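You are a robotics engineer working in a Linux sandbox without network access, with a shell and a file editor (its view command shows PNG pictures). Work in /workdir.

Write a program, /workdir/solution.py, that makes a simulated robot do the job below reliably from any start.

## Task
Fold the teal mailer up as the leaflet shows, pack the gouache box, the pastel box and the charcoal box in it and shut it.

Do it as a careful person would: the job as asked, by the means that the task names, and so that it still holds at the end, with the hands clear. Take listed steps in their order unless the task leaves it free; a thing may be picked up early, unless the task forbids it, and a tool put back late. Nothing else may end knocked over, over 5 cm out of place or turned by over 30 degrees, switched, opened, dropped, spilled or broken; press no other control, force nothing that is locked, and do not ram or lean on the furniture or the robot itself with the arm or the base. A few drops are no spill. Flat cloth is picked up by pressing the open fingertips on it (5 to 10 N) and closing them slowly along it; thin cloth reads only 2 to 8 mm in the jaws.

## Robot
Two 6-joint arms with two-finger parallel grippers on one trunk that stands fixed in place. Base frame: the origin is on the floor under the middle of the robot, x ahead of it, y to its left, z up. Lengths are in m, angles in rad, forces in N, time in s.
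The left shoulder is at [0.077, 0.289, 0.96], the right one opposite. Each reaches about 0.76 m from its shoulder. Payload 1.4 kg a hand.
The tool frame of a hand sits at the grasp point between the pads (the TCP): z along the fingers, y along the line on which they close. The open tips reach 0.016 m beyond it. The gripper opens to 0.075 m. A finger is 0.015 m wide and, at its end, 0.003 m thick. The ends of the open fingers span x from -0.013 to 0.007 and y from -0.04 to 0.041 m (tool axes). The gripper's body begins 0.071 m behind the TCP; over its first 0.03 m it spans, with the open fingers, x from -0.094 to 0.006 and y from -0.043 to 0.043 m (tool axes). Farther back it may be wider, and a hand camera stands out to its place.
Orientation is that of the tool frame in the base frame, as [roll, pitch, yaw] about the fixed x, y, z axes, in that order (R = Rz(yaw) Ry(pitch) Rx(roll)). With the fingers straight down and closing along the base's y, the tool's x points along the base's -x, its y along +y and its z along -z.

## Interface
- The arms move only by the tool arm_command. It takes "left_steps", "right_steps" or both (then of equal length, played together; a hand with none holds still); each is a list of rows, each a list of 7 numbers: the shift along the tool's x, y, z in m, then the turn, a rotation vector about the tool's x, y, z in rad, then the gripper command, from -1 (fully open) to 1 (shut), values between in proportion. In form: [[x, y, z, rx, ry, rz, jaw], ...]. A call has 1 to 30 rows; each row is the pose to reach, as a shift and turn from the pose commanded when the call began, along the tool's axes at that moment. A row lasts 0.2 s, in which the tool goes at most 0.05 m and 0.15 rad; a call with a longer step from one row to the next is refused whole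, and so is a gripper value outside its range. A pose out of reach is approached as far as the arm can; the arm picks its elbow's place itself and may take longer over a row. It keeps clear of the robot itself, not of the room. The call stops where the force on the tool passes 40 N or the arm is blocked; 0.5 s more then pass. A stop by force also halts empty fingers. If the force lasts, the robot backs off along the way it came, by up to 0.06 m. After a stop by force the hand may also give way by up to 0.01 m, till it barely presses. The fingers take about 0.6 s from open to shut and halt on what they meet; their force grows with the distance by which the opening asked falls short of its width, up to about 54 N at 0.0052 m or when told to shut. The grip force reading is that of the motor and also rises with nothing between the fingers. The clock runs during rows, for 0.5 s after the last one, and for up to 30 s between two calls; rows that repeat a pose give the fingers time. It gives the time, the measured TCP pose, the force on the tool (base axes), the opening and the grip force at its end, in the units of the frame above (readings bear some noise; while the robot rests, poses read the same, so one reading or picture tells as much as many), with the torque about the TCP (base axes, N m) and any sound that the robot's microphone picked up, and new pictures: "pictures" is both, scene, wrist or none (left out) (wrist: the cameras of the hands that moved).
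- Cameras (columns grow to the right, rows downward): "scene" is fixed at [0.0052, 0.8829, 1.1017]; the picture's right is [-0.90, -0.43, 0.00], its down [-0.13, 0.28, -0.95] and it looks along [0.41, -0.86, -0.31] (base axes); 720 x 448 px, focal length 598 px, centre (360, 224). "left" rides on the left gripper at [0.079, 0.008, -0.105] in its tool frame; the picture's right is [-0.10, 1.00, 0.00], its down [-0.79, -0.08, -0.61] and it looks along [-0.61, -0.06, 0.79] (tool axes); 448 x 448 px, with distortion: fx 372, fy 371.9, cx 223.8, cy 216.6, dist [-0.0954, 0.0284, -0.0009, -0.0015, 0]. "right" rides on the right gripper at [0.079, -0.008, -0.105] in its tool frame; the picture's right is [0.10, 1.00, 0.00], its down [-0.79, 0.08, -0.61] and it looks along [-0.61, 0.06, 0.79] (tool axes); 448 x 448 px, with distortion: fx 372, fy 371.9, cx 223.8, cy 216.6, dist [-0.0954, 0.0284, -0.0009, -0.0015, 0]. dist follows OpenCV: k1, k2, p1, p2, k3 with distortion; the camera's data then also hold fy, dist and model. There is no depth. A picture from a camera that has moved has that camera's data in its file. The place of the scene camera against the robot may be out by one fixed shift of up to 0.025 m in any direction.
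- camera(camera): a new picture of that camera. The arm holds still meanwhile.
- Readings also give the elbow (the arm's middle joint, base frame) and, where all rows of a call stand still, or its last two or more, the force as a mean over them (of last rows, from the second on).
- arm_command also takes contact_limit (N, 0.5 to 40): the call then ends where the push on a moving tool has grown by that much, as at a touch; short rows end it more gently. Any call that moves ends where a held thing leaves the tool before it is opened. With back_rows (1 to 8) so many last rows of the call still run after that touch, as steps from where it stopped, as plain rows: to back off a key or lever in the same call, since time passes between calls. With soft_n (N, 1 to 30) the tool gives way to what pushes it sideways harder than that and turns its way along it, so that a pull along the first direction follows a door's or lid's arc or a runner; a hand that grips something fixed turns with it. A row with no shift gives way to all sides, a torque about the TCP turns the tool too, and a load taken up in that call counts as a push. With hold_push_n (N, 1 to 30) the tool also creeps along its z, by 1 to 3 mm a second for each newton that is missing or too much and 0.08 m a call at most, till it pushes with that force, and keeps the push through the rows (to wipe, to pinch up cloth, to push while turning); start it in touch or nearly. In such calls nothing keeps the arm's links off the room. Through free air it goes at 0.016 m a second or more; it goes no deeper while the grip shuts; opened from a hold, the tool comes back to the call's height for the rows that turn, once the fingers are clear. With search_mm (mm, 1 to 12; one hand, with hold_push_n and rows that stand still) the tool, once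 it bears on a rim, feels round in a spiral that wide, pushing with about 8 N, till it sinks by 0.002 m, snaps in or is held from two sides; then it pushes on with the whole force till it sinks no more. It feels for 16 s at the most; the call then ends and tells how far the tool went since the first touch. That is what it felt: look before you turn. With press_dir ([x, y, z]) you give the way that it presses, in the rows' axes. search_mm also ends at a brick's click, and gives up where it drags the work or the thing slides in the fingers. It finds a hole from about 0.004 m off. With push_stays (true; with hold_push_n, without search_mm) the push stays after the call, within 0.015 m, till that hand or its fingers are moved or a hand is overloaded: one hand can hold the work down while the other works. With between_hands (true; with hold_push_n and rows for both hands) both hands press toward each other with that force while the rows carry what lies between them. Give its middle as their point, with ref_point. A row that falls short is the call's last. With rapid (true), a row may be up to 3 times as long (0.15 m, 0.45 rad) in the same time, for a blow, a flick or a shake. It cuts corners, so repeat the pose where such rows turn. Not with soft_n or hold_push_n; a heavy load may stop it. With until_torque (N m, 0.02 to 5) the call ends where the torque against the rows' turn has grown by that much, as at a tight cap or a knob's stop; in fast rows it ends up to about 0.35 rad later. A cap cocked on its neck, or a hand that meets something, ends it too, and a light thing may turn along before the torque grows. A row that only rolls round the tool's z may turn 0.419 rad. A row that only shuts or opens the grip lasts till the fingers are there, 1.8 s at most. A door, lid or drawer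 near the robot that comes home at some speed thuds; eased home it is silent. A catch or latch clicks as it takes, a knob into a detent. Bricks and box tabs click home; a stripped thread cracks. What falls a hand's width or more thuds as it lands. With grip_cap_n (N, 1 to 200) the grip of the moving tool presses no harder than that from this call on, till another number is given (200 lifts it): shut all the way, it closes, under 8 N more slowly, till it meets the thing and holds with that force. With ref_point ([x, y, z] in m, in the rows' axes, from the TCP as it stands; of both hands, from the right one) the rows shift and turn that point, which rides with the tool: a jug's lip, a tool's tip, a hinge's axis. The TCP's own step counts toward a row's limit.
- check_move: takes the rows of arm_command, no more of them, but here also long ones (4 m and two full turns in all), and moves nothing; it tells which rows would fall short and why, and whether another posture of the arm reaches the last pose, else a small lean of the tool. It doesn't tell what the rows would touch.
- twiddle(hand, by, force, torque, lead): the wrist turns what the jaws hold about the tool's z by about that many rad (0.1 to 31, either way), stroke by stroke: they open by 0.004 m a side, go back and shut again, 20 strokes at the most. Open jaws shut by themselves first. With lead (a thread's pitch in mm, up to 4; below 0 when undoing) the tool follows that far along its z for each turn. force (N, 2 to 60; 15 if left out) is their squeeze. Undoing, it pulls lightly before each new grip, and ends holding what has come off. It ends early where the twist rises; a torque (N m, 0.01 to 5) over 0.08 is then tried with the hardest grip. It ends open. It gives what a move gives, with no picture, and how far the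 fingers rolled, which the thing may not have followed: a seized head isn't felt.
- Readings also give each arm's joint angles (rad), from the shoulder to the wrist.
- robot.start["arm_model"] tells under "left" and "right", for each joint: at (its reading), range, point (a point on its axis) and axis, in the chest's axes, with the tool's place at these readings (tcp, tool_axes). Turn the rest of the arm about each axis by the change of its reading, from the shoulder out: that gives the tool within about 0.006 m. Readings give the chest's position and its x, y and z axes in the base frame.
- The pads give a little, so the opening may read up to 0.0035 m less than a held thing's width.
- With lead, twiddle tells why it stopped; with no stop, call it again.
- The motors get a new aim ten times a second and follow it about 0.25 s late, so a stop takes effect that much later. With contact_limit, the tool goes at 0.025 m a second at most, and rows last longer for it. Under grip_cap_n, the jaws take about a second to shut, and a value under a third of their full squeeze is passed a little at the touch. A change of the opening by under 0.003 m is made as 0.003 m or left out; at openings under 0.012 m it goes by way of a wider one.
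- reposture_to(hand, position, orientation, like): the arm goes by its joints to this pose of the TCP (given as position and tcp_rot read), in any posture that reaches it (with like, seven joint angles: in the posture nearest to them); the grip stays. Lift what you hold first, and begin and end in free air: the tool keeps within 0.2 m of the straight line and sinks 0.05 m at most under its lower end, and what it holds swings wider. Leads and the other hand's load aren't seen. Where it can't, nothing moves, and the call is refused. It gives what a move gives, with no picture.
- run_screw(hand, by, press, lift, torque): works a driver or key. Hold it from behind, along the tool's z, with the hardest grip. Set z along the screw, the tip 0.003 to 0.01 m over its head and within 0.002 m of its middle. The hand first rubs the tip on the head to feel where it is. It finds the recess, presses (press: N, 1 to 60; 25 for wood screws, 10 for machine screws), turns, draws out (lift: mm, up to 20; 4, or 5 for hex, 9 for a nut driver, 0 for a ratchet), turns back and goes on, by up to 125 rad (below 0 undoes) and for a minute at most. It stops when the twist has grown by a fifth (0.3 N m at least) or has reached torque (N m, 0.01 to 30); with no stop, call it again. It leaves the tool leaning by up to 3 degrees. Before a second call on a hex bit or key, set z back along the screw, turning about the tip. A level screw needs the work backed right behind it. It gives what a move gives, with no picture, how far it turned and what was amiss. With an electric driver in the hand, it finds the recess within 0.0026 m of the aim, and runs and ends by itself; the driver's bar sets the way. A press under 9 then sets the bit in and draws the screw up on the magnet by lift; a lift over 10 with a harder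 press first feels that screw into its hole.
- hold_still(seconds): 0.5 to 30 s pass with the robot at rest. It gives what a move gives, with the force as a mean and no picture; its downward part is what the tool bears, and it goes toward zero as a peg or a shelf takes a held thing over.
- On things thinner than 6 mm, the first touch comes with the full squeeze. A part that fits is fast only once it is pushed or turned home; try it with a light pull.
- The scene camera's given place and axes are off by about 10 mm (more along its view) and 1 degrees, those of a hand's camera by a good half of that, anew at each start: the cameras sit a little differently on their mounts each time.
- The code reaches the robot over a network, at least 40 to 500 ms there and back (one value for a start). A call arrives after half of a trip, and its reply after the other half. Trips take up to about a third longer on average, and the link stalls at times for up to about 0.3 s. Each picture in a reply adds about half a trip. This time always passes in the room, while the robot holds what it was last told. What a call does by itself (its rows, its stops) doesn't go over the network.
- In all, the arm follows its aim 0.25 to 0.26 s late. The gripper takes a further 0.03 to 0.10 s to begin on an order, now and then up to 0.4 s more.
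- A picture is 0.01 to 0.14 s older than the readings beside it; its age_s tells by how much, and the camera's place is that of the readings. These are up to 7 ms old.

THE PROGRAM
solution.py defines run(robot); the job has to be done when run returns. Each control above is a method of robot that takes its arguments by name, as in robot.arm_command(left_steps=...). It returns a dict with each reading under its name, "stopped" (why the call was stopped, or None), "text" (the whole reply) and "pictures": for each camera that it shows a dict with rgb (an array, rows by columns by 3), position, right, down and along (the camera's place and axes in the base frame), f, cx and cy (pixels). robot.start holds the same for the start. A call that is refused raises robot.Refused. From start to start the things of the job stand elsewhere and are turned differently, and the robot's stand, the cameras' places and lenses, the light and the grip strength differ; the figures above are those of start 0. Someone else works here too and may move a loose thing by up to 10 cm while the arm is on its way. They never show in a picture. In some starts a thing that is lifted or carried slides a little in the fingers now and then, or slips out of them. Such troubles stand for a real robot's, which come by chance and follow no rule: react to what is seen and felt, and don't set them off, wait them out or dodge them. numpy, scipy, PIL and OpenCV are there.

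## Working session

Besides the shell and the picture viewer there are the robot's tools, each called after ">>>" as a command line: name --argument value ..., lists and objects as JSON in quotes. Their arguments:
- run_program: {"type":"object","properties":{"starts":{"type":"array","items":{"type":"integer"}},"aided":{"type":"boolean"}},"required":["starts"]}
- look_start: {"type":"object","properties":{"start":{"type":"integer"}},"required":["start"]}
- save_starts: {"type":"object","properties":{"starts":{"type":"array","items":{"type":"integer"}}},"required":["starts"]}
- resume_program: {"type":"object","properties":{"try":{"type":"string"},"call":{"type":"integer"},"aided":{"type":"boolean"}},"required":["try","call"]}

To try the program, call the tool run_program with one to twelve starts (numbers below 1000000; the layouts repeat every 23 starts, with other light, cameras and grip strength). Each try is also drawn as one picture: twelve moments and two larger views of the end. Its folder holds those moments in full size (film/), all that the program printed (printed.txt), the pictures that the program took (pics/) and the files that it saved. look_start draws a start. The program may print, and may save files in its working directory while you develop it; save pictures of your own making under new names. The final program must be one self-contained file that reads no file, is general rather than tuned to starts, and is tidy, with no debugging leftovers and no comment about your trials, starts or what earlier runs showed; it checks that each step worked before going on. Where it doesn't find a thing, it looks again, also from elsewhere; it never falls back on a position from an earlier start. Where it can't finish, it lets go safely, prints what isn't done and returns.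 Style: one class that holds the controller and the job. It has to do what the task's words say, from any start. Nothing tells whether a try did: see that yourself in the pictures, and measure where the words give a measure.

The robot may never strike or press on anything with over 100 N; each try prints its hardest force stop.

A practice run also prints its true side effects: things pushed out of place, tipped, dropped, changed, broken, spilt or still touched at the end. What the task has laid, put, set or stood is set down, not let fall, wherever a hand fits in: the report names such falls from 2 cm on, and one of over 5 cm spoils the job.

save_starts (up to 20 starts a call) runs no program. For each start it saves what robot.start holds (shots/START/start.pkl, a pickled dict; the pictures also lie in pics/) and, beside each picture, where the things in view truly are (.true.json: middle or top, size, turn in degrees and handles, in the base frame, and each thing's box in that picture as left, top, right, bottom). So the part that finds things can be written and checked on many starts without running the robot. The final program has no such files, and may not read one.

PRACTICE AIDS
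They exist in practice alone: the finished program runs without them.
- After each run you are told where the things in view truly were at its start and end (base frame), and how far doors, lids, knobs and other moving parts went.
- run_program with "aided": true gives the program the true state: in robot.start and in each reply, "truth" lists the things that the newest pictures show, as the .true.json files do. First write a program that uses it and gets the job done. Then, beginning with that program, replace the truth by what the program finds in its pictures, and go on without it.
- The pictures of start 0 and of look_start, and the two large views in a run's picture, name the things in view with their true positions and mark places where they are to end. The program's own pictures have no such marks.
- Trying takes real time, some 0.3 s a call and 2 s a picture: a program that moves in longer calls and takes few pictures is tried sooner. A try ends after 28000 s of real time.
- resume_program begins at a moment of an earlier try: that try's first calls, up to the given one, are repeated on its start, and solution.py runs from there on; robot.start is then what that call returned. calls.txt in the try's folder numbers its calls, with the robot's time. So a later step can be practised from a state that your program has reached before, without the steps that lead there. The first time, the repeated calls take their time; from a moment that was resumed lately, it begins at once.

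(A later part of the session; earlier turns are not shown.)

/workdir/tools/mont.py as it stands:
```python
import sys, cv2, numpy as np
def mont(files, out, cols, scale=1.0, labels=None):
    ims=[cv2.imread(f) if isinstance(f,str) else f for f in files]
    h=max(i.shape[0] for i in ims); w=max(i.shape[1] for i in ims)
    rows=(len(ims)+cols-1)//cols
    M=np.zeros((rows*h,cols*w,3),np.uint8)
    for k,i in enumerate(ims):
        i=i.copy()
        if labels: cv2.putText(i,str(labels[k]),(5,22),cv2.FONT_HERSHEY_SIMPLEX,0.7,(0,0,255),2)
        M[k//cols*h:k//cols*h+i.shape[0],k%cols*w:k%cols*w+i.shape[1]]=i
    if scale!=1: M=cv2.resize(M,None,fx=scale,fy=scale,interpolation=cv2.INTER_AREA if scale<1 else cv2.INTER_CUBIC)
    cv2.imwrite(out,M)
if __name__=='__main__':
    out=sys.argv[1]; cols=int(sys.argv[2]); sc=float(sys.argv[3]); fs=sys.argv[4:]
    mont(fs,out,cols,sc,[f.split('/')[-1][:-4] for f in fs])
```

View /workdir/view/a.png

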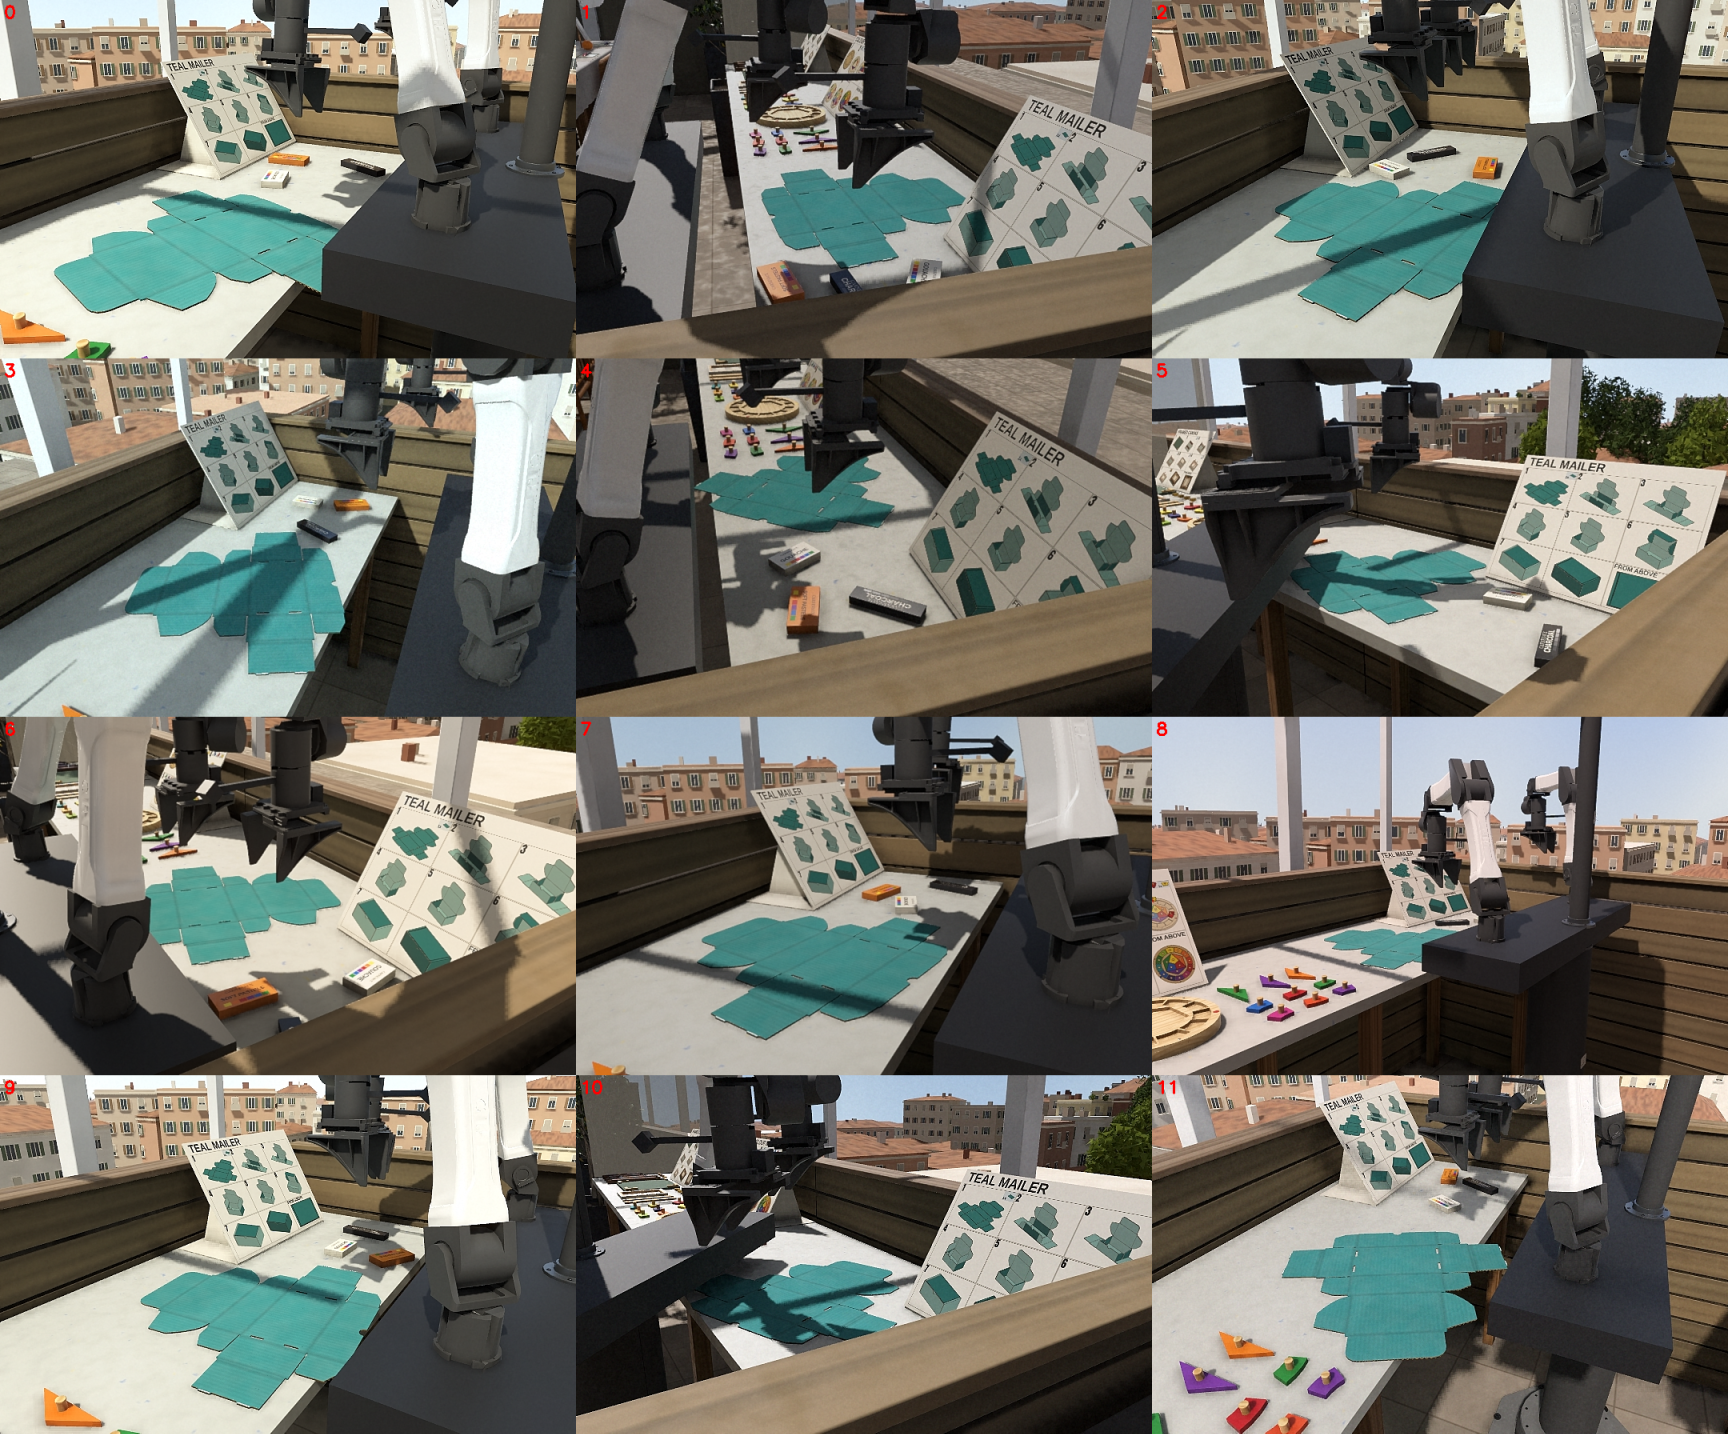

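View /workdir/view/b.png

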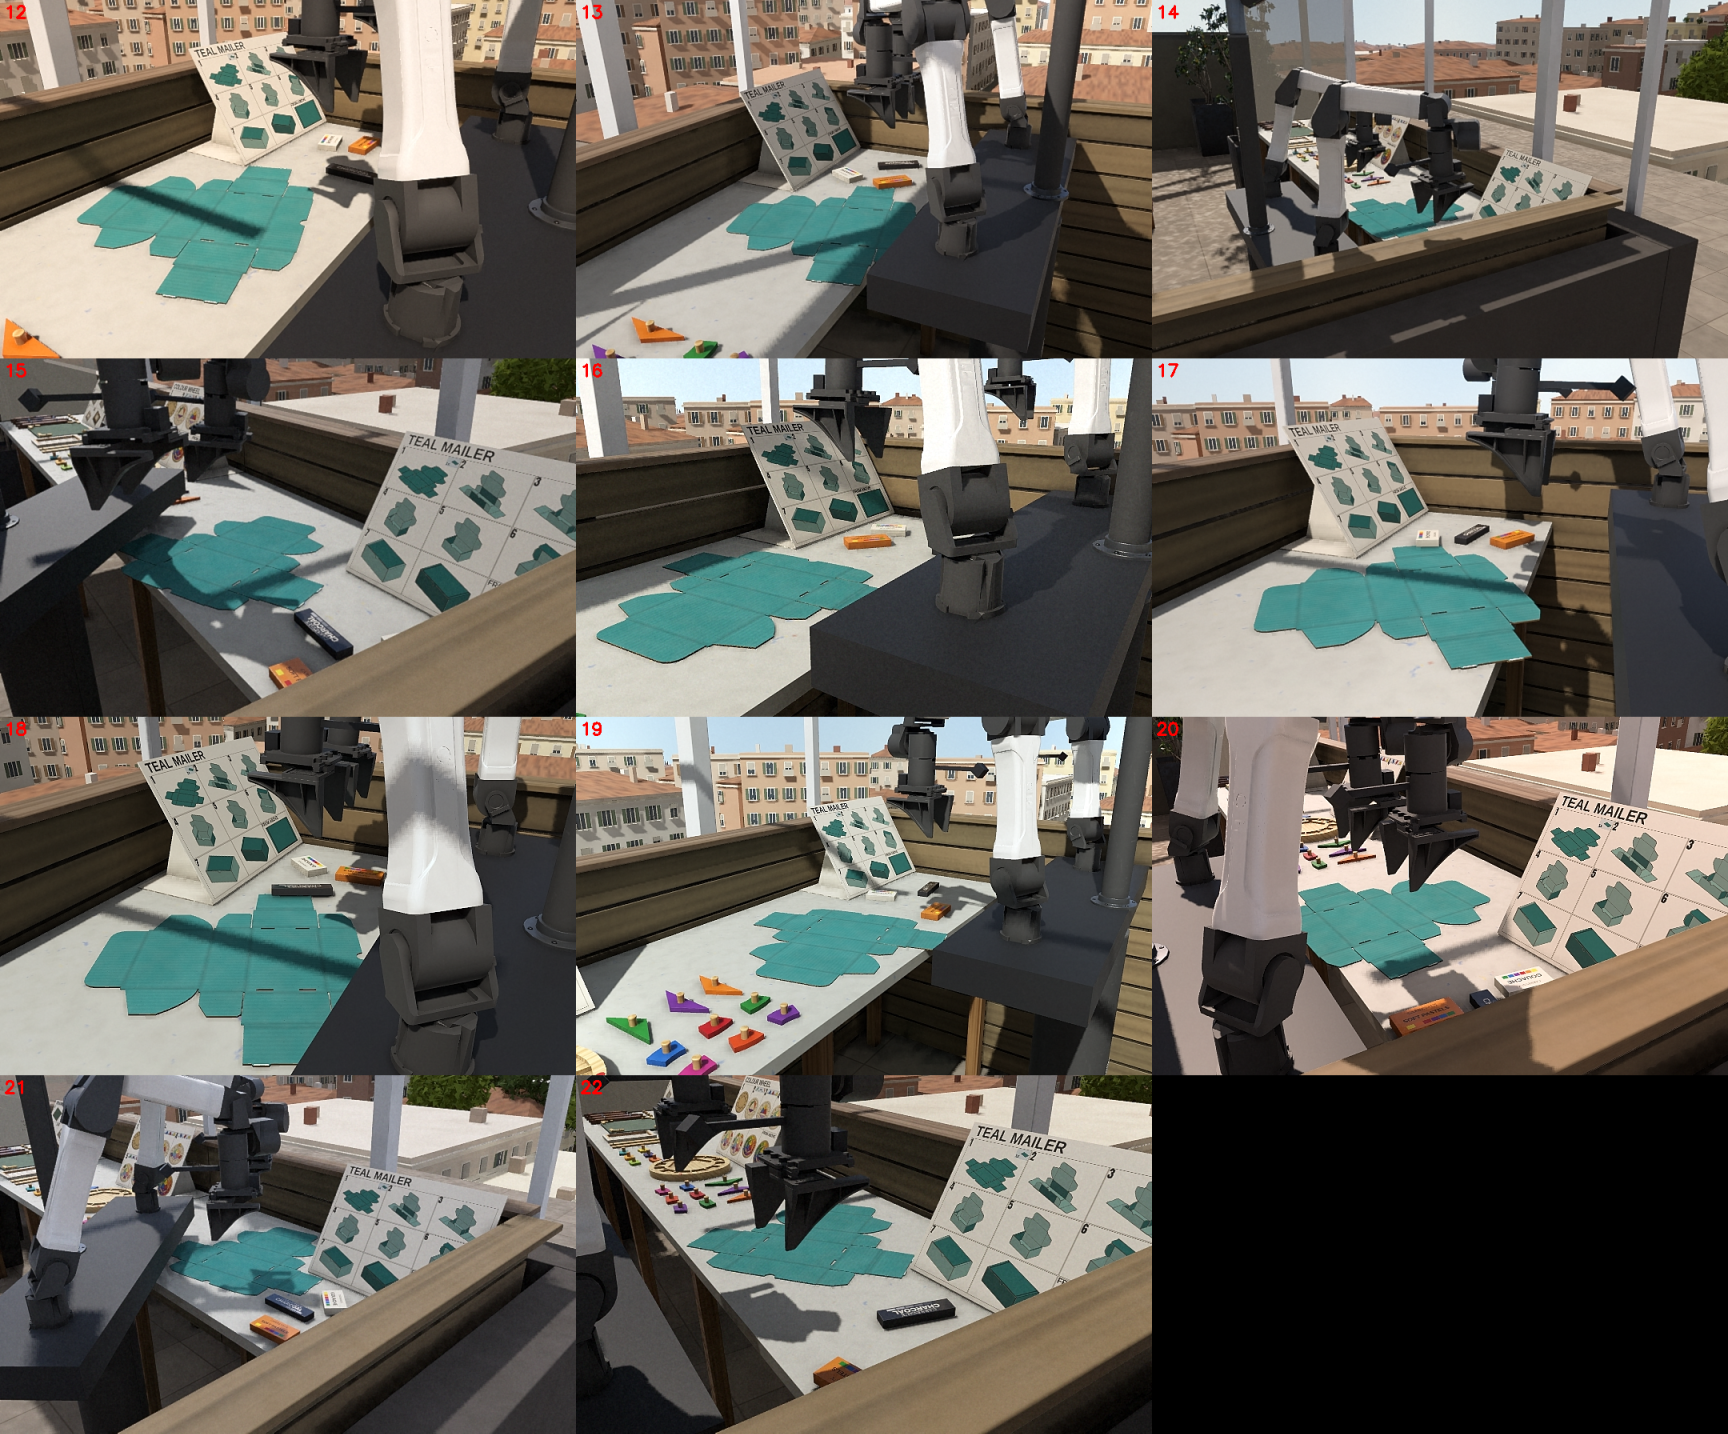

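```bash
cd /workdir; python3 -c "
import json
for i in [1,9]:
    T={}
    for c in ['scene','left','right']:
        for t in json.load(open(f'shots/{i}/pics/000_{c}.true.json'))['things']: T[t['name']]=t
    for n,t in T.items(): print(t)
    print()
names=set()
for i in range(23):
    for c in ['scene','left','right']:
        for t in json.load(open(f'shots/{i}/pics/000_{c}.true.json'))['things']: names.add(t['name'])
print(names)
import cv2
a=cv2.imread('shots/5/pics/000_scene.png')[110:330,410:720]
cv2.imwrite('view/a.png',cv2.resize(a,None,fx=5,fy=5,interpolation=cv2.INTER_CUBIC))
"
```

```text
{'name': 'teal mailer', 'centre': [0.419, 0.068, 0.741], 'size': [0.196, 0.118, 0.003], 'yaw': -85.0, 'tilt': 0, 'foot_top_z': [0.74, 0.743], 'box': [429, 120, 464, 206]}
{'name': 'gouache box', 'centre': [0.509, -0.245, 0.748], 'size': [0.085, 0.05, 0.017], 'yaw': -118.0, 'tilt': 0, 'foot_top_z': [0.74, 0.757], 'box': [172, 161, 270, 242]}
{'name': 'teal mailer inside', 'top': [0.423, 0.069, 0.743], 'size': [0.152, 0.091], 'yaw': -85.0}
{'name': 'pastel box', 'centre': [0.284, -0.202, 0.748], 'size': [0.1, 0.048, 0.017], 'yaw': 100.0, 'tilt': 0, 'foot_top_z': [0.74, 0.757], 'box': [247, -25, 386, -10]}
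{'name': 'charcoal box', 'centre': [0.386, -0.265, 0.748], 'size': [0.125, 0.032, 0.016], 'yaw': -82.0, 'tilt': 0, 'foot_top_z': [0.74, 0.756], 'box': [135, 55, 293, 101]}
{'name': 'teal mailer front wall', 'centre': [0.328, 0.06, 0.741], 'moves': 'turns', 'axis': [-0.09, 1.0, 0.0], 'pivot': [0.361, 0.063, 0.741], 'now': 0.0, 'shut_open': [90.0, 0.0]}
{'name': 'teal mailer right inner wall', 'centre': [0.439, -0.136, 0.741], 'handles': [[0.441, -0.161, 0.741]], 'moves': 'turns', 'axis': [-1.0, -0.09, 0.0], 'pivot': [0.436, -0.103, 0.741], 'now': 0.0, 'shut_open': [90.0, 0.0], 'box': [300, 91, 395, 201]}
{'name': 'teal mailer right front ear', 'centre': [0.34, -0.061, 0.741], 'handles': [[0.346, -0.081, 0.741]], 'moves': 'turns', 'axis': [-1.0, -0.09, 0.0], 'pivot': [0.335, -0.035, 0.741], 'now': -0.0, 'shut_open': [90.0, 0.0], 'box': [416, 17, 462, 90]}
{'name': 'teal mailer right wall top', 'centre': [0.435, -0.1, 0.741], 'moves': 'turns', 'axis': [-1.0, -0.09, 0.0], 'pivot': [0.435, -0.096, 0.741], 'now': 0.0, 'shut_open': [90.0, 0.0], 'box': [362, 92, 401, 201]}
{'name': 'teal mailer left front ear', 'centre': [0.317, 0.18, 0.741], 'handles': [[0.319, 0.201, 0.741]], 'moves': 'turns', 'axis': [1.0, 0.09, 0.0], 'pivot': [0.318, 0.154, 0.741], 'now': -0.0, 'shut_open': [90.0, 0.0]}
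{'name': 'teal mailer right outer wall', 'centre': [0.432, -0.063, 0.741], 'moves': 'turns', 'axis': [-1.0, -0.09, 0.0], 'pivot': [0.429, -0.03, 0.741], 'now': -0.0, 'shut_open': [90.0, 0.0], 'box': [366, 87, 464, 206]}
{'name': 'teal mailer left outer wall', 'centre': [0.407, 0.2, 0.741], 'moves': 'turns', 'axis': [1.0, 0.09, 0.0], 'pivot': [0.41, 0.166, 0.741], 'now': -0.0, 'shut_open': [90.0, 0.0]}
{'name': 'teal mailer right back ear', 'centre': [0.522, -0.044, 0.741], 'handles': [[0.52, -0.065, 0.741]], 'moves': 'turns', 'axis': [-1.0, -0.09, 0.0], 'pivot': [0.521, -0.017, 0.741], 'now': 0.0, 'shut_open': [90.0, 0.0], 'box': [371, 205, 432, 252]}
{'name': 'teal mailer left wall top', 'centre': [0.404, 0.236, 0.741], 'moves': 'turns', 'axis': [1.0, 0.09, 0.0], 'pivot': [0.404, 0.233, 0.741], 'now': 0.0, 'shut_open': [90.0, 0.0]}
{'name': 'teal mailer back wall', 'centre': [0.512, 0.077, 0.741], 'moves': 'turns', 'axis': [0.09, -1.0, 0.0], 'pivot': [0.478, 0.074, 0.741], 'now': -0.0, 'shut_open': [90.0, 0.0], 'box': [412, 205, 464, 254]}
{'name': 'leaflet', 'centre': [0.694, -0.328, 0.873], 'size': [0.42, 0.193, 0.265], 'yaw': -90.0, 'tilt': 0, 'foot_top_z': [0.74, 1.005], 'box': [-18, 241, 307, 456]}

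{'name': 'teal mailer', 'centre': [0.356, 0.16, 0.742], 'size': [0.196, 0.118, 0.003], 'yaw': -84.0, 'tilt': 0, 'foot_top_z': [0.74, 0.743]}
{'name': 'gouache box', 'centre': [0.43, -0.187, 0.748], 'size': [0.085, 0.05, 0.017], 'yaw': -92.0, 'tilt': 0, 'foot_top_z': [0.74, 0.757], 'box': [175, 106, 273, 171]}
{'name': 'teal mailer inside', 'top': [0.36, 0.16, 0.743], 'size': [0.152, 0.091], 'yaw': -84.0}
{'name': 'pastel box', 'centre': [0.299, -0.192, 0.748], 'size': [0.1, 0.048, 0.017], 'yaw': 59.0, 'tilt': 0, 'foot_top_z': [0.74, 0.757], 'box': [165, -24, 307, 52]}
{'name': 'charcoal box', 'centre': [0.424, -0.336, 0.748], 'size': [0.125, 0.032, 0.016], 'yaw': 176.0, 'tilt': 0, 'foot_top_z': [0.74, 0.756], 'box': [29, 45, 88, 182]}
{'name': 'teal mailer right front ear', 'centre': [0.278, 0.03, 0.742], 'handles': [[0.284, 0.01, 0.742]], 'moves': 'turns', 'axis': [-0.99, -0.1, 0.0], 'pivot': [0.273, 0.056, 0.742], 'now': -0.0, 'shut_open': [90.0, 0.0]}
{'name': 'teal mailer right inner wall', 'centre': [0.378, -0.044, 0.742], 'handles': [[0.38, -0.069, 0.742]], 'moves': 'turns', 'axis': [-0.99, -0.1, 0.0], 'pivot': [0.374, -0.011, 0.742], 'now': -0.0, 'shut_open': [90.0, 0.0], 'box': [337, 30, 446, 155]}
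{'name': 'teal mailer front wall', 'centre': [0.265, 0.15, 0.742], 'moves': 'turns', 'axis': [-0.1, 0.99, 0.0], 'pivot': [0.298, 0.154, 0.742], 'now': -0.0, 'shut_open': [90.0, 0.0]}
{'name': 'teal mailer right outer wall', 'centre': [0.37, 0.029, 0.742], 'moves': 'turns', 'axis': [-0.99, -0.1, 0.0], 'pivot': [0.367, 0.062, 0.742], 'now': 0.0, 'shut_open': [90.0, 0.0], 'box': [405, 27, 464, 159]}
{'name': 'teal mailer right wall top', 'centre': [0.374, -0.008, 0.742], 'moves': 'turns', 'axis': [-0.99, -0.1, 0.0], 'pivot': [0.374, -0.005, 0.742], 'now': -0.0, 'shut_open': [90.0, 0.0], 'box': [402, 32, 453, 155]}
{'name': 'teal mailer right back ear', 'centre': [0.46, 0.049, 0.742], 'handles': [[0.458, 0.028, 0.742]], 'moves': 'turns', 'axis': [-0.99, -0.1, 0.0], 'pivot': [0.459, 0.075, 0.742], 'now': -0.0, 'shut_open': [90.0, 0.0], 'box': [410, 158, 464, 208]}
{'name': 'teal mailer left front ear', 'centre': [0.253, 0.271, 0.742], 'handles': [[0.255, 0.292, 0.742]], 'moves': 'turns', 'axis': [0.99, 0.1, 0.0], 'pivot': [0.254, 0.245, 0.742], 'now': -0.0, 'shut_open': [90.0, 0.0]}
{'name': 'teal mailer back wall', 'centre': [0.448, 0.169, 0.742], 'moves': 'turns', 'axis': [0.1, -0.99, 0.0], 'pivot': [0.415, 0.166, 0.742], 'now': 0.0, 'shut_open': [90.0, 0.0], 'box': [452, 187, 464, 210]}
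{'name': 'teal mailer left outer wall', 'centre': [0.343, 0.291, 0.742], 'moves': 'turns', 'axis': [0.99, 0.1, 0.0], 'pivot': [0.346, 0.258, 0.742], 'now': 0.0, 'shut_open': [90.0, 0.0]}
{'name': 'leaflet', 'centre': [0.684, -0.189, 0.873], 'size': [0.42, 0.193, 0.265], 'yaw': -91.0, 'tilt': 0, 'foot_top_z': [0.74, 1.005], 'box': [-17, 235, 318, 456]}
{'name': 'teal mailer left wall top', 'centre': [0.339, 0.328, 0.742], 'moves': 'turns', 'axis': [0.99, 0.1, 0.0], 'pivot': [0.339, 0.324, 0.742], 'now': -0.0, 'shut_open': [90.0, 0.0]}

{'teal mailer lid', 'teal mailer back wall', 'teal mailer left wall top', 'teal mailer', 'teal mailer inside', 'teal mailer left front ear', 'teal mailer right outer wall', 'teal mailer left lid wing', 'teal mailer front wall', 'pastel box', 'teal mailer left back ear', 'teal mailer right back ear', 'teal mailer left inner wall', 'teal mailer right inner wall', 'teal mailer right wall top', 'teal mailer right front ear', 'teal mailer tuck flap', 'charcoal box', 'teal mailer left outer wall', 'gouache box', 'teal mailer right lid wing', 'leaflet'}
```

View /workdir/view/a.png

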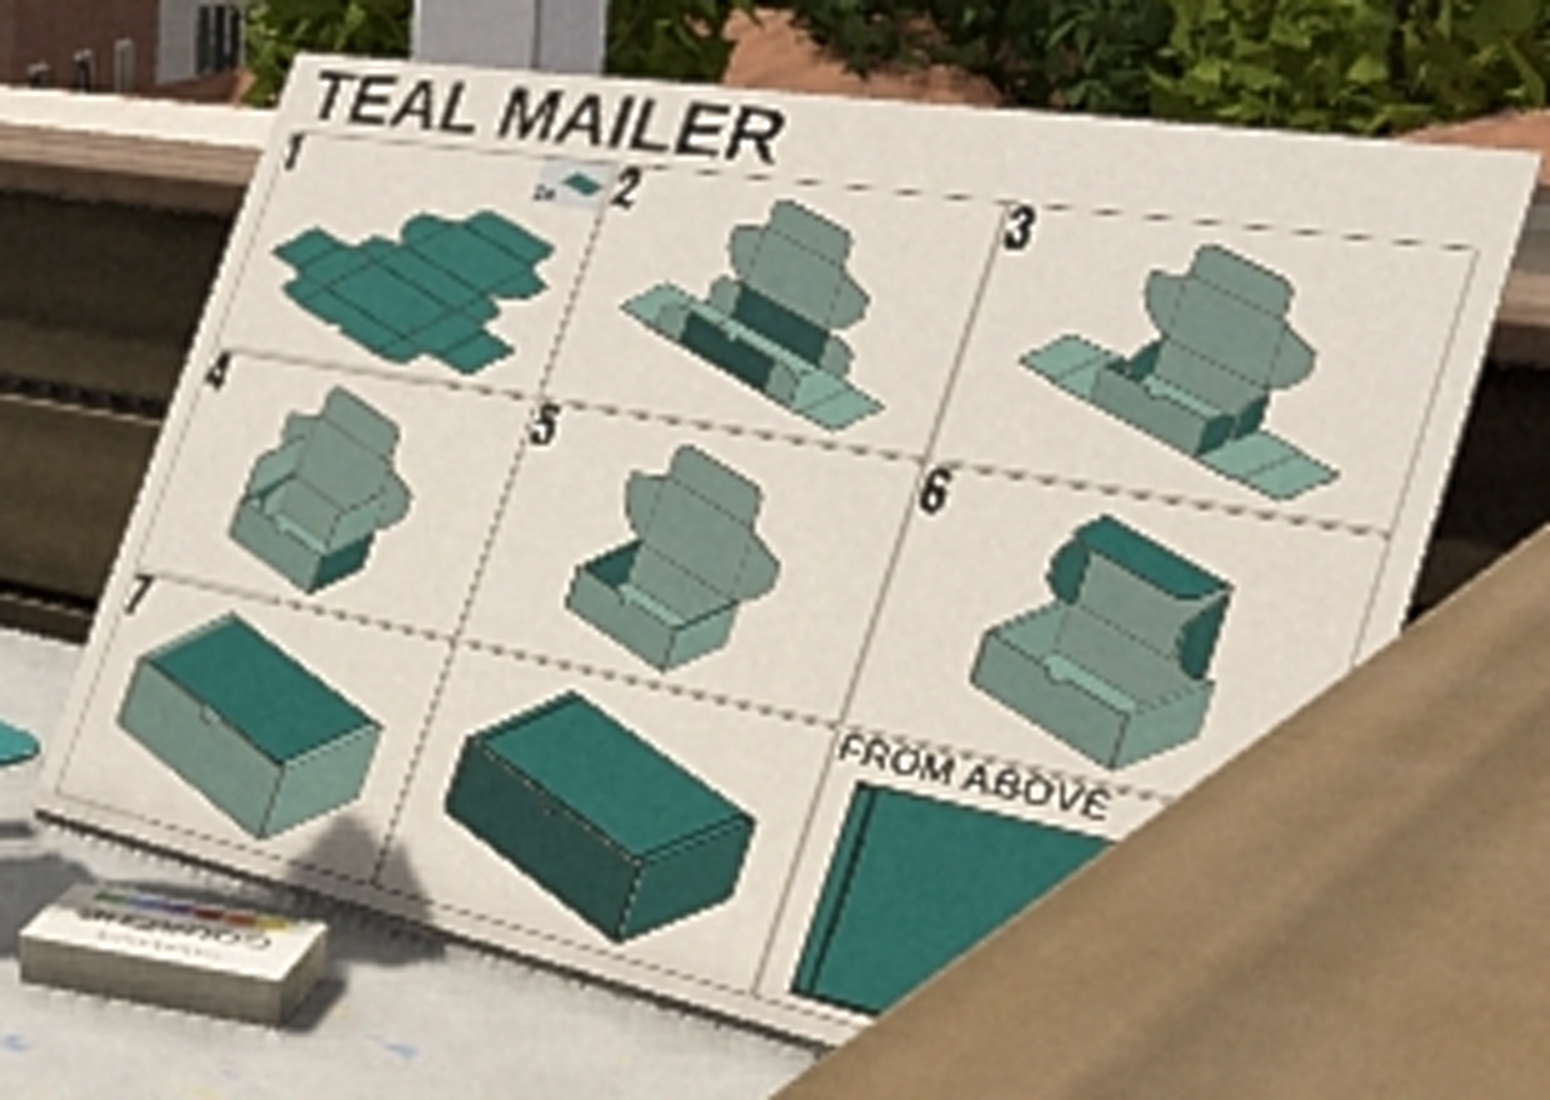

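```bash
cd /workdir; cat > tools/geo0.py <<'E'
import json, numpy as np, collections
D=collections.defaultdict(list)
for i in range(23):
    T={}
    for c in ['scene','left','right']:
        for t in json.load(open(f'shots/{i}/pics/000_{c}.true.json'))['things']: T[t['name']]=t
    m=T['teal mailer']; c=np.array(m['centre']); a=np.radians(m['yaw'])
    R=np.array([[np.cos(a),-np.sin(a),0],[np.sin(a),np.cos(a),0],[0,0,1]])
    for n,t in T.items():
        if 'mailer ' in n:
            for k in ['centre','pivot','top']:
                if k in t: D[n,k].append(R.T@(np.array(t[k])-c))
            if 'handles' in t: D[n,'handle'].append(R.T@(np.array(t['handles'][0])-c))
            if 'axis' in t: D[n,'axis'].append(R.T@np.array(t['axis'])/1000)
            if 'shut_open' in t: D[n,'so'].append(np.array(t['shut_open'])/1000)
    if 'leaflet' in T: print(i,T['leaflet'])
for k in sorted(D): print(k,len(D[k]),np.round(np.mean(D[k],0)*1000,1),np.round(np.std(D[k],0)*1000,1))
E
python3 tools/geo0.py
```

```text
1 {'name': 'leaflet', 'centre': [0.694, -0.328, 0.873], 'size': [0.42, 0.193, 0.265], 'yaw': -90.0, 'tilt': 0, 'foot_top_z': [0.74, 1.005], 'box': [-18, 241, 307, 456]}
9 {'name': 'leaflet', 'centre': [0.684, -0.189, 0.873], 'size': [0.42, 0.193, 0.265], 'yaw': -91.0, 'tilt': 0, 'foot_top_z': [0.74, 1.005], 'box': [-17, 235, 318, 456]}
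('teal mailer back wall', 'axis') 23 [ 1. -0.  0.] [0. 0. 0.]
('teal mailer back wall', 'centre') 23 [-0.1 92.7  0. ] [0.7 0.4 0. ]
('teal mailer back wall', 'pivot') 23 [-0.1 59.   0. ] [0.6 0.3 0. ]
('teal mailer back wall', 'so') 23 [90.  0.] [0. 0.]
('teal mailer front wall', 'axis') 23 [-1.  0.  0.] [0. 0. 0.]
('teal mailer front wall', 'centre') 23 [ -0.1 -92.1  -0. ] [0.6 0.4 0.2]
('teal mailer front wall', 'pivot') 23 [ -0.1 -58.9  -0. ] [0.4 0.4 0.2]
('teal mailer front wall', 'so') 23 [90.  0.] [0. 0.]
('teal mailer inside', 'top') 23 [-0.   4.1  1.5] [0.5 0.3 0.5]
('teal mailer left back ear', 'axis') 19 [-0.  1.  0.] [0. 0. 0.]
('teal mailer left back ear', 'centre') 19 [-121.4   91.2    0. ] [0.6 0.6 0. ]
('teal mailer left back ear', 'handle') 19 [-142.    87.4    0. ] [0.6 0.7 0. ]
('teal mailer left back ear', 'pivot') 19 [-95.   93.2   0. ] [0.7 0.6 0. ]
('teal mailer left back ear', 'so') 19 [90.  0.] [0. 0.]
('teal mailer left front ear', 'axis') 21 [0. 1. 0.] [0. 0. 0.]
('teal mailer left front ear', 'centre') 21 [-121.4  -91.1   -0. ] [0.5 0.6 0.2]
('teal mailer left front ear', 'handle') 21 [-142.   -87.1   -0. ] [0.6 0.7 0.2]
('teal mailer left front ear', 'pivot') 21 [-95.1 -93.3  -0. ] [0.5 0.6 0.2]
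('teal mailer left front ear', 'so') 21 [90.  0.] [0. 0.]
('teal mailer left inner wall', 'axis') 11 [0. 1. 0.] [0. 0. 0.]
('teal mailer left inner wall', 'centre') 11 [-2.052e+02  2.000e-01 -2.000e-01] [0.4 1.  0.4]
('teal mailer left inner wall', 'handle') 11 [-230.5    0.4   -0.3] [0.4 1.  0.4]
('teal mailer left inner wall', 'pivot') 11 [-1.721e+02  4.000e-01 -1.000e-01] [0.3 0.7 0.3]
('teal mailer left inner wall', 'so') 11 [90.  0.] [0. 0.]
('teal mailer left lid wing', 'axis') 4 [-0.  1.  0.] [0. 0. 0.]
('teal mailer left lid wing', 'centre') 4 [-112.1  183.7    0. ] [0.7 0.2 0. ]
('teal mailer left lid wing', 'handle') 4 [-137.1  195.5    0. ] [0.4 0.5 0. ]
('teal mailer left lid wing', 'pivot') 4 [-87.2 181.7   0. ] [0.7 0.3 0. ]
('teal mailer left lid wing', 'so') 4 [90.  0.] [0. 0.]
('teal mailer left outer wall', 'axis') 23 [0. 1. 0.] [0. 0. 0.]
('teal mailer left outer wall', 'centre') 23 [-1.32e+02  1.00e-01  0.00e+00] [0.4 0.6 0. ]
('teal mailer left outer wall', 'pivot') 23 [-98.4   0.1   0. ] [0.4 0.5 0. ]
('teal mailer left outer wall', 'so') 23 [90.  0.] [0. 0.]
('teal mailer left wall top', 'axis') 20 [0. 1. 0.] [0. 0. 0.]
('teal mailer left wall top', 'centre') 20 [-168.9    0.2    0. ] [0.3 0.9 0. ]
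('teal mailer left wall top', 'pivot') 20 [-1.654e+02  1.000e-01  0.000e+00] [0.4 0.8 0. ]
('teal mailer left wall top', 'so') 20 [90.  0.] [0. 0.]
('teal mailer lid', 'axis') 9 [1. 0. 0.] [0. 0. 0.]
('teal mailer lid', 'centre') 9 [ -0.6 183.6   0. ] [0.7 0.3 0. ]
('teal mailer lid', 'pivot') 9 [ -0.6 125.9   0. ] [0.7 0.4 0. ]
('teal mailer lid', 'so') 9 [90.  0.] [0. 0.]
('teal mailer right back ear', 'axis') 16 [-0. -1.  0.] [0. 0. 0.]
('teal mailer right back ear', 'centre') 16 [121.3  91.2   0. ] [0.7 0.9 0. ]
('teal mailer right back ear', 'handle') 16 [141.8  87.3   0. ] [0.5 1.  0. ]
('teal mailer right back ear', 'pivot') 16 [94.8 93.2  0. ] [0.7 0.7 0. ]
('teal mailer right back ear', 'so') 16 [90.  0.] [0. 0.]
('teal mailer right front ear', 'axis') 22 [ 0. -1.  0.] [0. 0. 0.]
('teal mailer right front ear', 'centre') 22 [121.2 -91.1  -0. ] [0.6 0.8 0.2]
('teal mailer right front ear', 'handle') 22 [141.8 -87.3   0. ] [0.6 1.  0. ]
('teal mailer right front ear', 'pivot') 22 [ 94.9 -93.3  -0. ] [0.5 0.7 0.2]
('teal mailer right front ear', 'so') 22 [90.  0.] [0. 0.]
('teal mailer right inner wall', 'axis') 14 [ 0. -1.  0.] [0. 0. 0.]
('teal mailer right inner wall', 'centre') 14 [ 2.05e+02 -0.00e+00 -1.00e-01] [0.4 1.4 0.3]
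('teal mailer right inner wall', 'handle') 14 [ 2.302e+02 -1.000e-01 -1.000e-01] [0.3 1.5 0.3]
('teal mailer right inner wall', 'pivot') 14 [1.72e+02 0.00e+00 1.00e-01] [0.4 1.2 0.3]
('teal mailer right inner wall', 'so') 14 [90.  0.] [0. 0.]
('teal mailer right lid wing', 'axis') 4 [ 0. -1.  0.] [0. 0. 0.]
('teal mailer right lid wing', 'centre') 4 [111.6 184.    0. ] [0.9 0.8 0. ]
('teal mailer right lid wing', 'handle') 4 [136.6 195.7   0. ] [0.9 0.8 0. ]
('teal mailer right lid wing', 'pivot') 4 [ 86.5 182.1   0. ] [1.  0.8 0. ]
('teal mailer right lid wing', 'so') 4 [90.  0.] [0. 0.]
('teal mailer right outer wall', 'axis') 22 [ 0. -1.  0.] [0. 0. 0.]
('teal mailer right outer wall', 'centre') 22 [1.318e+02 1.000e-01 1.000e-01] [0.4 0.9 0.3]
('teal mailer right outer wall', 'pivot') 22 [98.3  0.1  0. ] [0.4 0.7 0. ]
('teal mailer right outer wall', 'so') 22 [90.  0.] [0. 0.]
('teal mailer right wall top', 'axis') 19 [-0. -1.  0.] [0. 0. 0.]
('teal mailer right wall top', 'centre') 19 [ 1.687e+02 -1.000e-01  1.000e-01] [0.4 1.1 0.3]
('teal mailer right wall top', 'pivot') 19 [1.653e+02 0.000e+00 1.000e-01] [0.4 1.1 0.3]
('teal mailer right wall top', 'so') 19 [90.  0.] [0. 0.]
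('teal mailer tuck flap', 'axis') 1 [ 1. -0.  0.] [0. 0. 0.]
('teal mailer tuck flap', 'centre') 1 [  0.9 270.7   0. ] [0. 0. 0.]
('teal mailer tuck flap', 'handle') 1 [  0.8 292.3   0. ] [0. 0. 0.]
('teal mailer tuck flap', 'pivot') 1 [ 2.000e-01  2.411e+02 -1.000e+00] [0. 0. 0.]
('teal mailer tuck flap', 'so') 1 [90.  0.] [0. 0.]
```

>>> look_start --start 1

```text
time: 0.0
left_position: [0.2718, 0.0283, 0.9747]
left_tcp_rot: [-3.141, 0.003, 3.138]
left_ft_force: [0.8, -0.1, 0.7]
left_wrist_torque: [-0.01, 0.05, 0.01]
left_gripper_width: 0.075
left_grasp_force: 0.1
left_joint angles: [0.817, 0.391, 0.0, 1.377, 1.372, 1.574, 0.813]
left_elbow: [0.143, 0.2121, 1.204]
right_position: [0.3828, -0.2549, 0.9509]
right_tcp_rot: [-3.14, 0.005, -3.142]
right_ft_force: [-0.4, -0.2, -0.5]
right_wrist_torque: [0.01, -0.04, 0.04]
right_gripper_width: 0.075
right_grasp_force: 0.0
right_joint angles: [0.124, 0.375, 0.0, 1.492, 1.269, 1.573, 0.124]
right_elbow: [0.1761, -0.286, 1.2062]
chest position: [0.0001, 0.0001, 0.9601]
chest axes: [[1.0, -0.0002, 0.0], [0.0002, 1.0, 0.0], [0.0, 0.0, 1.0]]
pictures: runs/003_start1/pics/000_scene.png, runs/003_start1/pics/000_right.png, runs/003_start1/pics/000_left.png
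```

View /workdir/runs/003_start1/pics/000_scene.png

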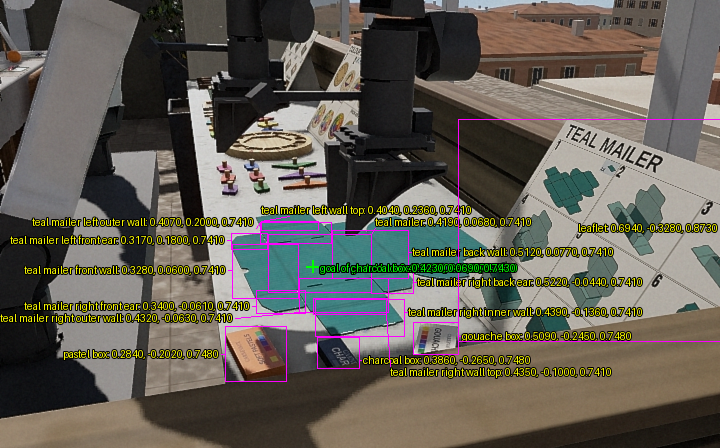

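```bash
cd /workdir; python3 -c "
import sys; sys.path.insert(0,'tools')
from mont import mont
mont([f'shots/{i}/pics/000_{c}.png' for i in [1,2,3,5,9,10] for c in ['left','right']],'view/a.png',4,1,[f'{i}{c}' for i in [1,2,3,5,9,10] for c in 'LR'])
"
```

```text
(no output)
```

View /workdir/view/a.png

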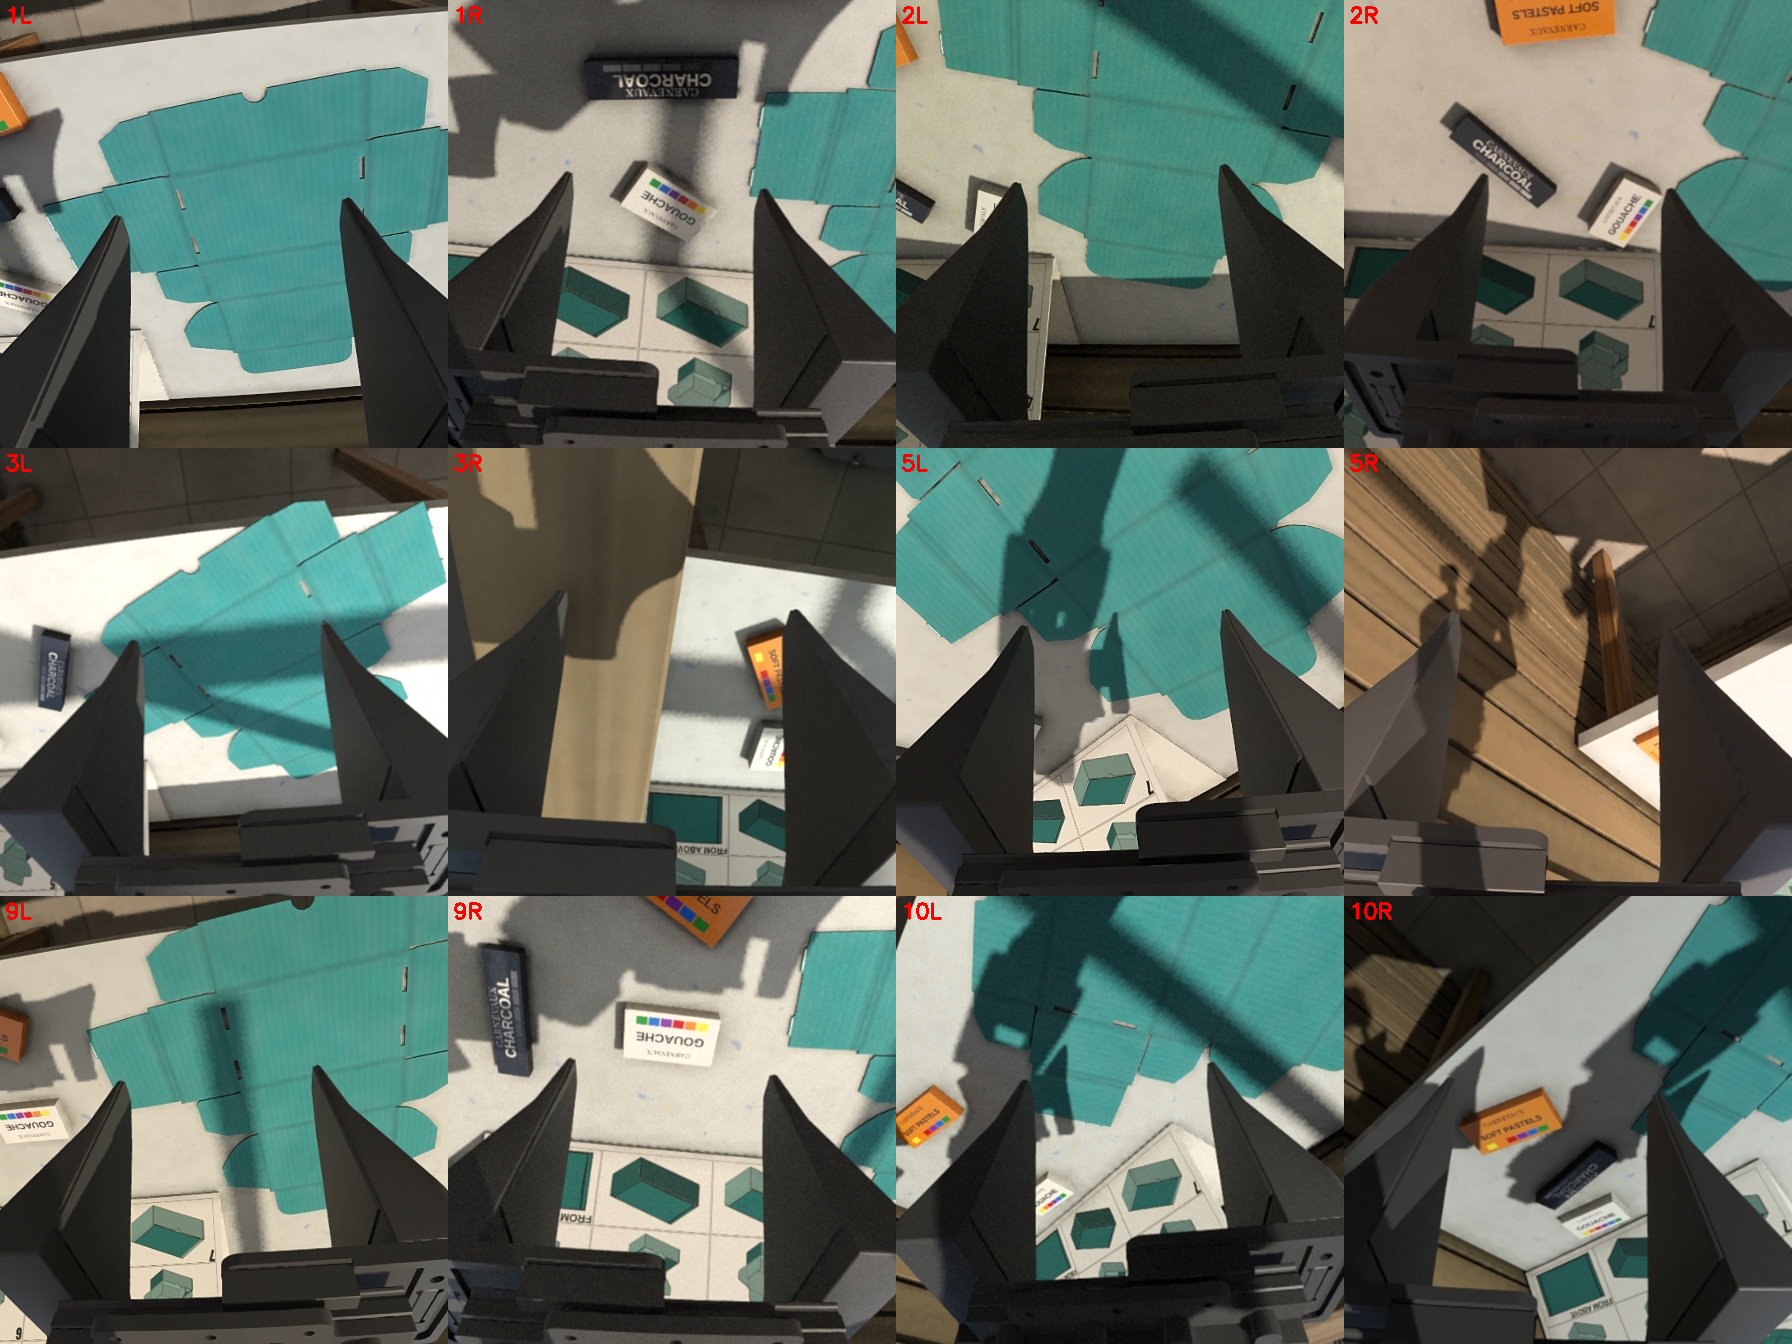

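```bash
cd /workdir; mkdir -p dev; cat > dev/base0.py <<'E'
import numpy as np, pickle, os, time
from scipy.spatial.transform import Rotation as Rot
np.set_printoptions(precision=4, suppress=True, linewidth=160)
DOWN = np.diag([-1., 1., -1.])
def rot(ax, deg):
    return Rot.from_euler(ax, deg, degrees=True).as_matrix()
class B:
    def __init__(s, robot):
        s.r = robot; s.last = robot.start; s.log = [robot.start]
        s.cmd = {h: s.pose(h) for h in ('left', 'right')}
        s.jaw = {h: 1 - 2 * s.last[h + '_gripper_width'] / 0.075 for h in ('left', 'right')}
        s.jaw = {h: float(np.clip(v, -1, 1)) for h, v in s.jaw.items()}
    def pose(s, h):
        return np.array(s.last[h + '_position']), Rot.from_euler('xyz', s.last[h + '_tcp_rot']).as_matrix()
    def rec(s, r):
        s.last = r if 'left_position' in r else s.last
        r = dict(r); r['cmd'] = {h: (s.cmd[h][0].copy(), s.cmd[h][1].copy()) for h in s.cmd}
        s.log.append(r); return r
    def go(s, h, p=None, R=None, jaw=None, v=0.03, w=0.12, hold=0, **kw):
        p0, R0 = s.cmd[h]
        p = p0 if p is None else np.array(p, float); R = R0 if R is None else R
        if jaw is not None: s.jaw[h] = jaw
        d = R0.T @ (p - p0); rv = Rot.from_matrix(R0.T @ R).as_rotvec()
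        n = int(min(30 - hold, max(1, np.ceil(np.linalg.norm(d) / v), np.ceil(np.linalg.norm(rv) / w))))
        rows = [list(d * k / n) + list(rv * k / n) + [s.jaw[h]] for k in list(range(1, n + 1)) + [n] * hold]
        r = s.r.arm_command(**{h + '_steps': [[float(x) for x in q] for q in rows]}, **kw)
        s.cmd[h] = (p, R)
        return s.rec(r)
    def cam(s, c):
        return s.rec(s.r.camera(camera=c))
    def save(s):
        pickle.dump(s.log, open('log.pkl', 'wb'))
E
cat dev/base0.py > solution.py; cat >> solution.py <<'E'
def run(robot):
    b = B(robot)
    print(os.getcwd(), os.listdir('.'), [x for x in dir(robot) if not x.startswith('_')])
    print(robot.start.keys())
    def show(h):
        p,R=b.pose(h); print(h,'t',b.last['time'],'cmd',b.cmd[h][0],'err',(p-b.cmd[h][0])*1000, np.degrees(Rot.from_matrix(R@b.cmd[h][1].T).as_rotvec()), b.last[h+'_ft_force'], b.last['stopped'])
    r=b.go('left',[0.38,0.10,1.05],DOWN@rot('y',25),pictures='wrist'); print(r['text']); show('left'); print(r.keys())
    r=b.cam('right'); print(r['text'], r.keys())
    for p,R in [([0.42,0.07,0.95],DOWN@rot('y',35)),([0.52,0.07,0.92],DOWN@rot('y',35)),([0.35,0.07,0.88],DOWN@rot('y',35)),([0.42,0.2,0.88],DOWN@rot('y',35)),([0.42,-0.03,0.88],DOWN@rot('y',35)),([0.58,0.08,0.88],DOWN@rot('y',35)),([0.40,0.1,0.85],DOWN)]:
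        b.go('left',p,R,pictures='wrist'); show('left')
    b.go('left',None,None,jaw=1,hold=4,pictures='wrist'); show('left'); print(b.last['text'])
    b.go('right',[0.45,-0.3,1.0],DOWN@rot('y',-25),pictures='wrist'); show('right')
    b.go('right',[0.52,-0.33,0.95],DOWN@rot('y',-25),pictures='wrist'); show('right')
    b.go('left',[0.40,0.1,0.78],DOWN,pictures='wrist'); show('left')
    r=b.go('left',[0.40,0.1,0.72],DOWN,contact_limit=4,pictures='both'); show('left'); print(r['text'])
    r=b.go('left',None,None,hold=3); show('left'); print(r['text'])
    r=b.go('left',[0.40,0.1,0.77],None,hold=3); show('left'); print(r['text'])
    print(robot.check_move(left_steps=[[0,0,-0.1,0,0,0,1],[-0.6,0,-0.1,0,0,0,1]]))
    b.save()
E
```

```text
(no output)
```

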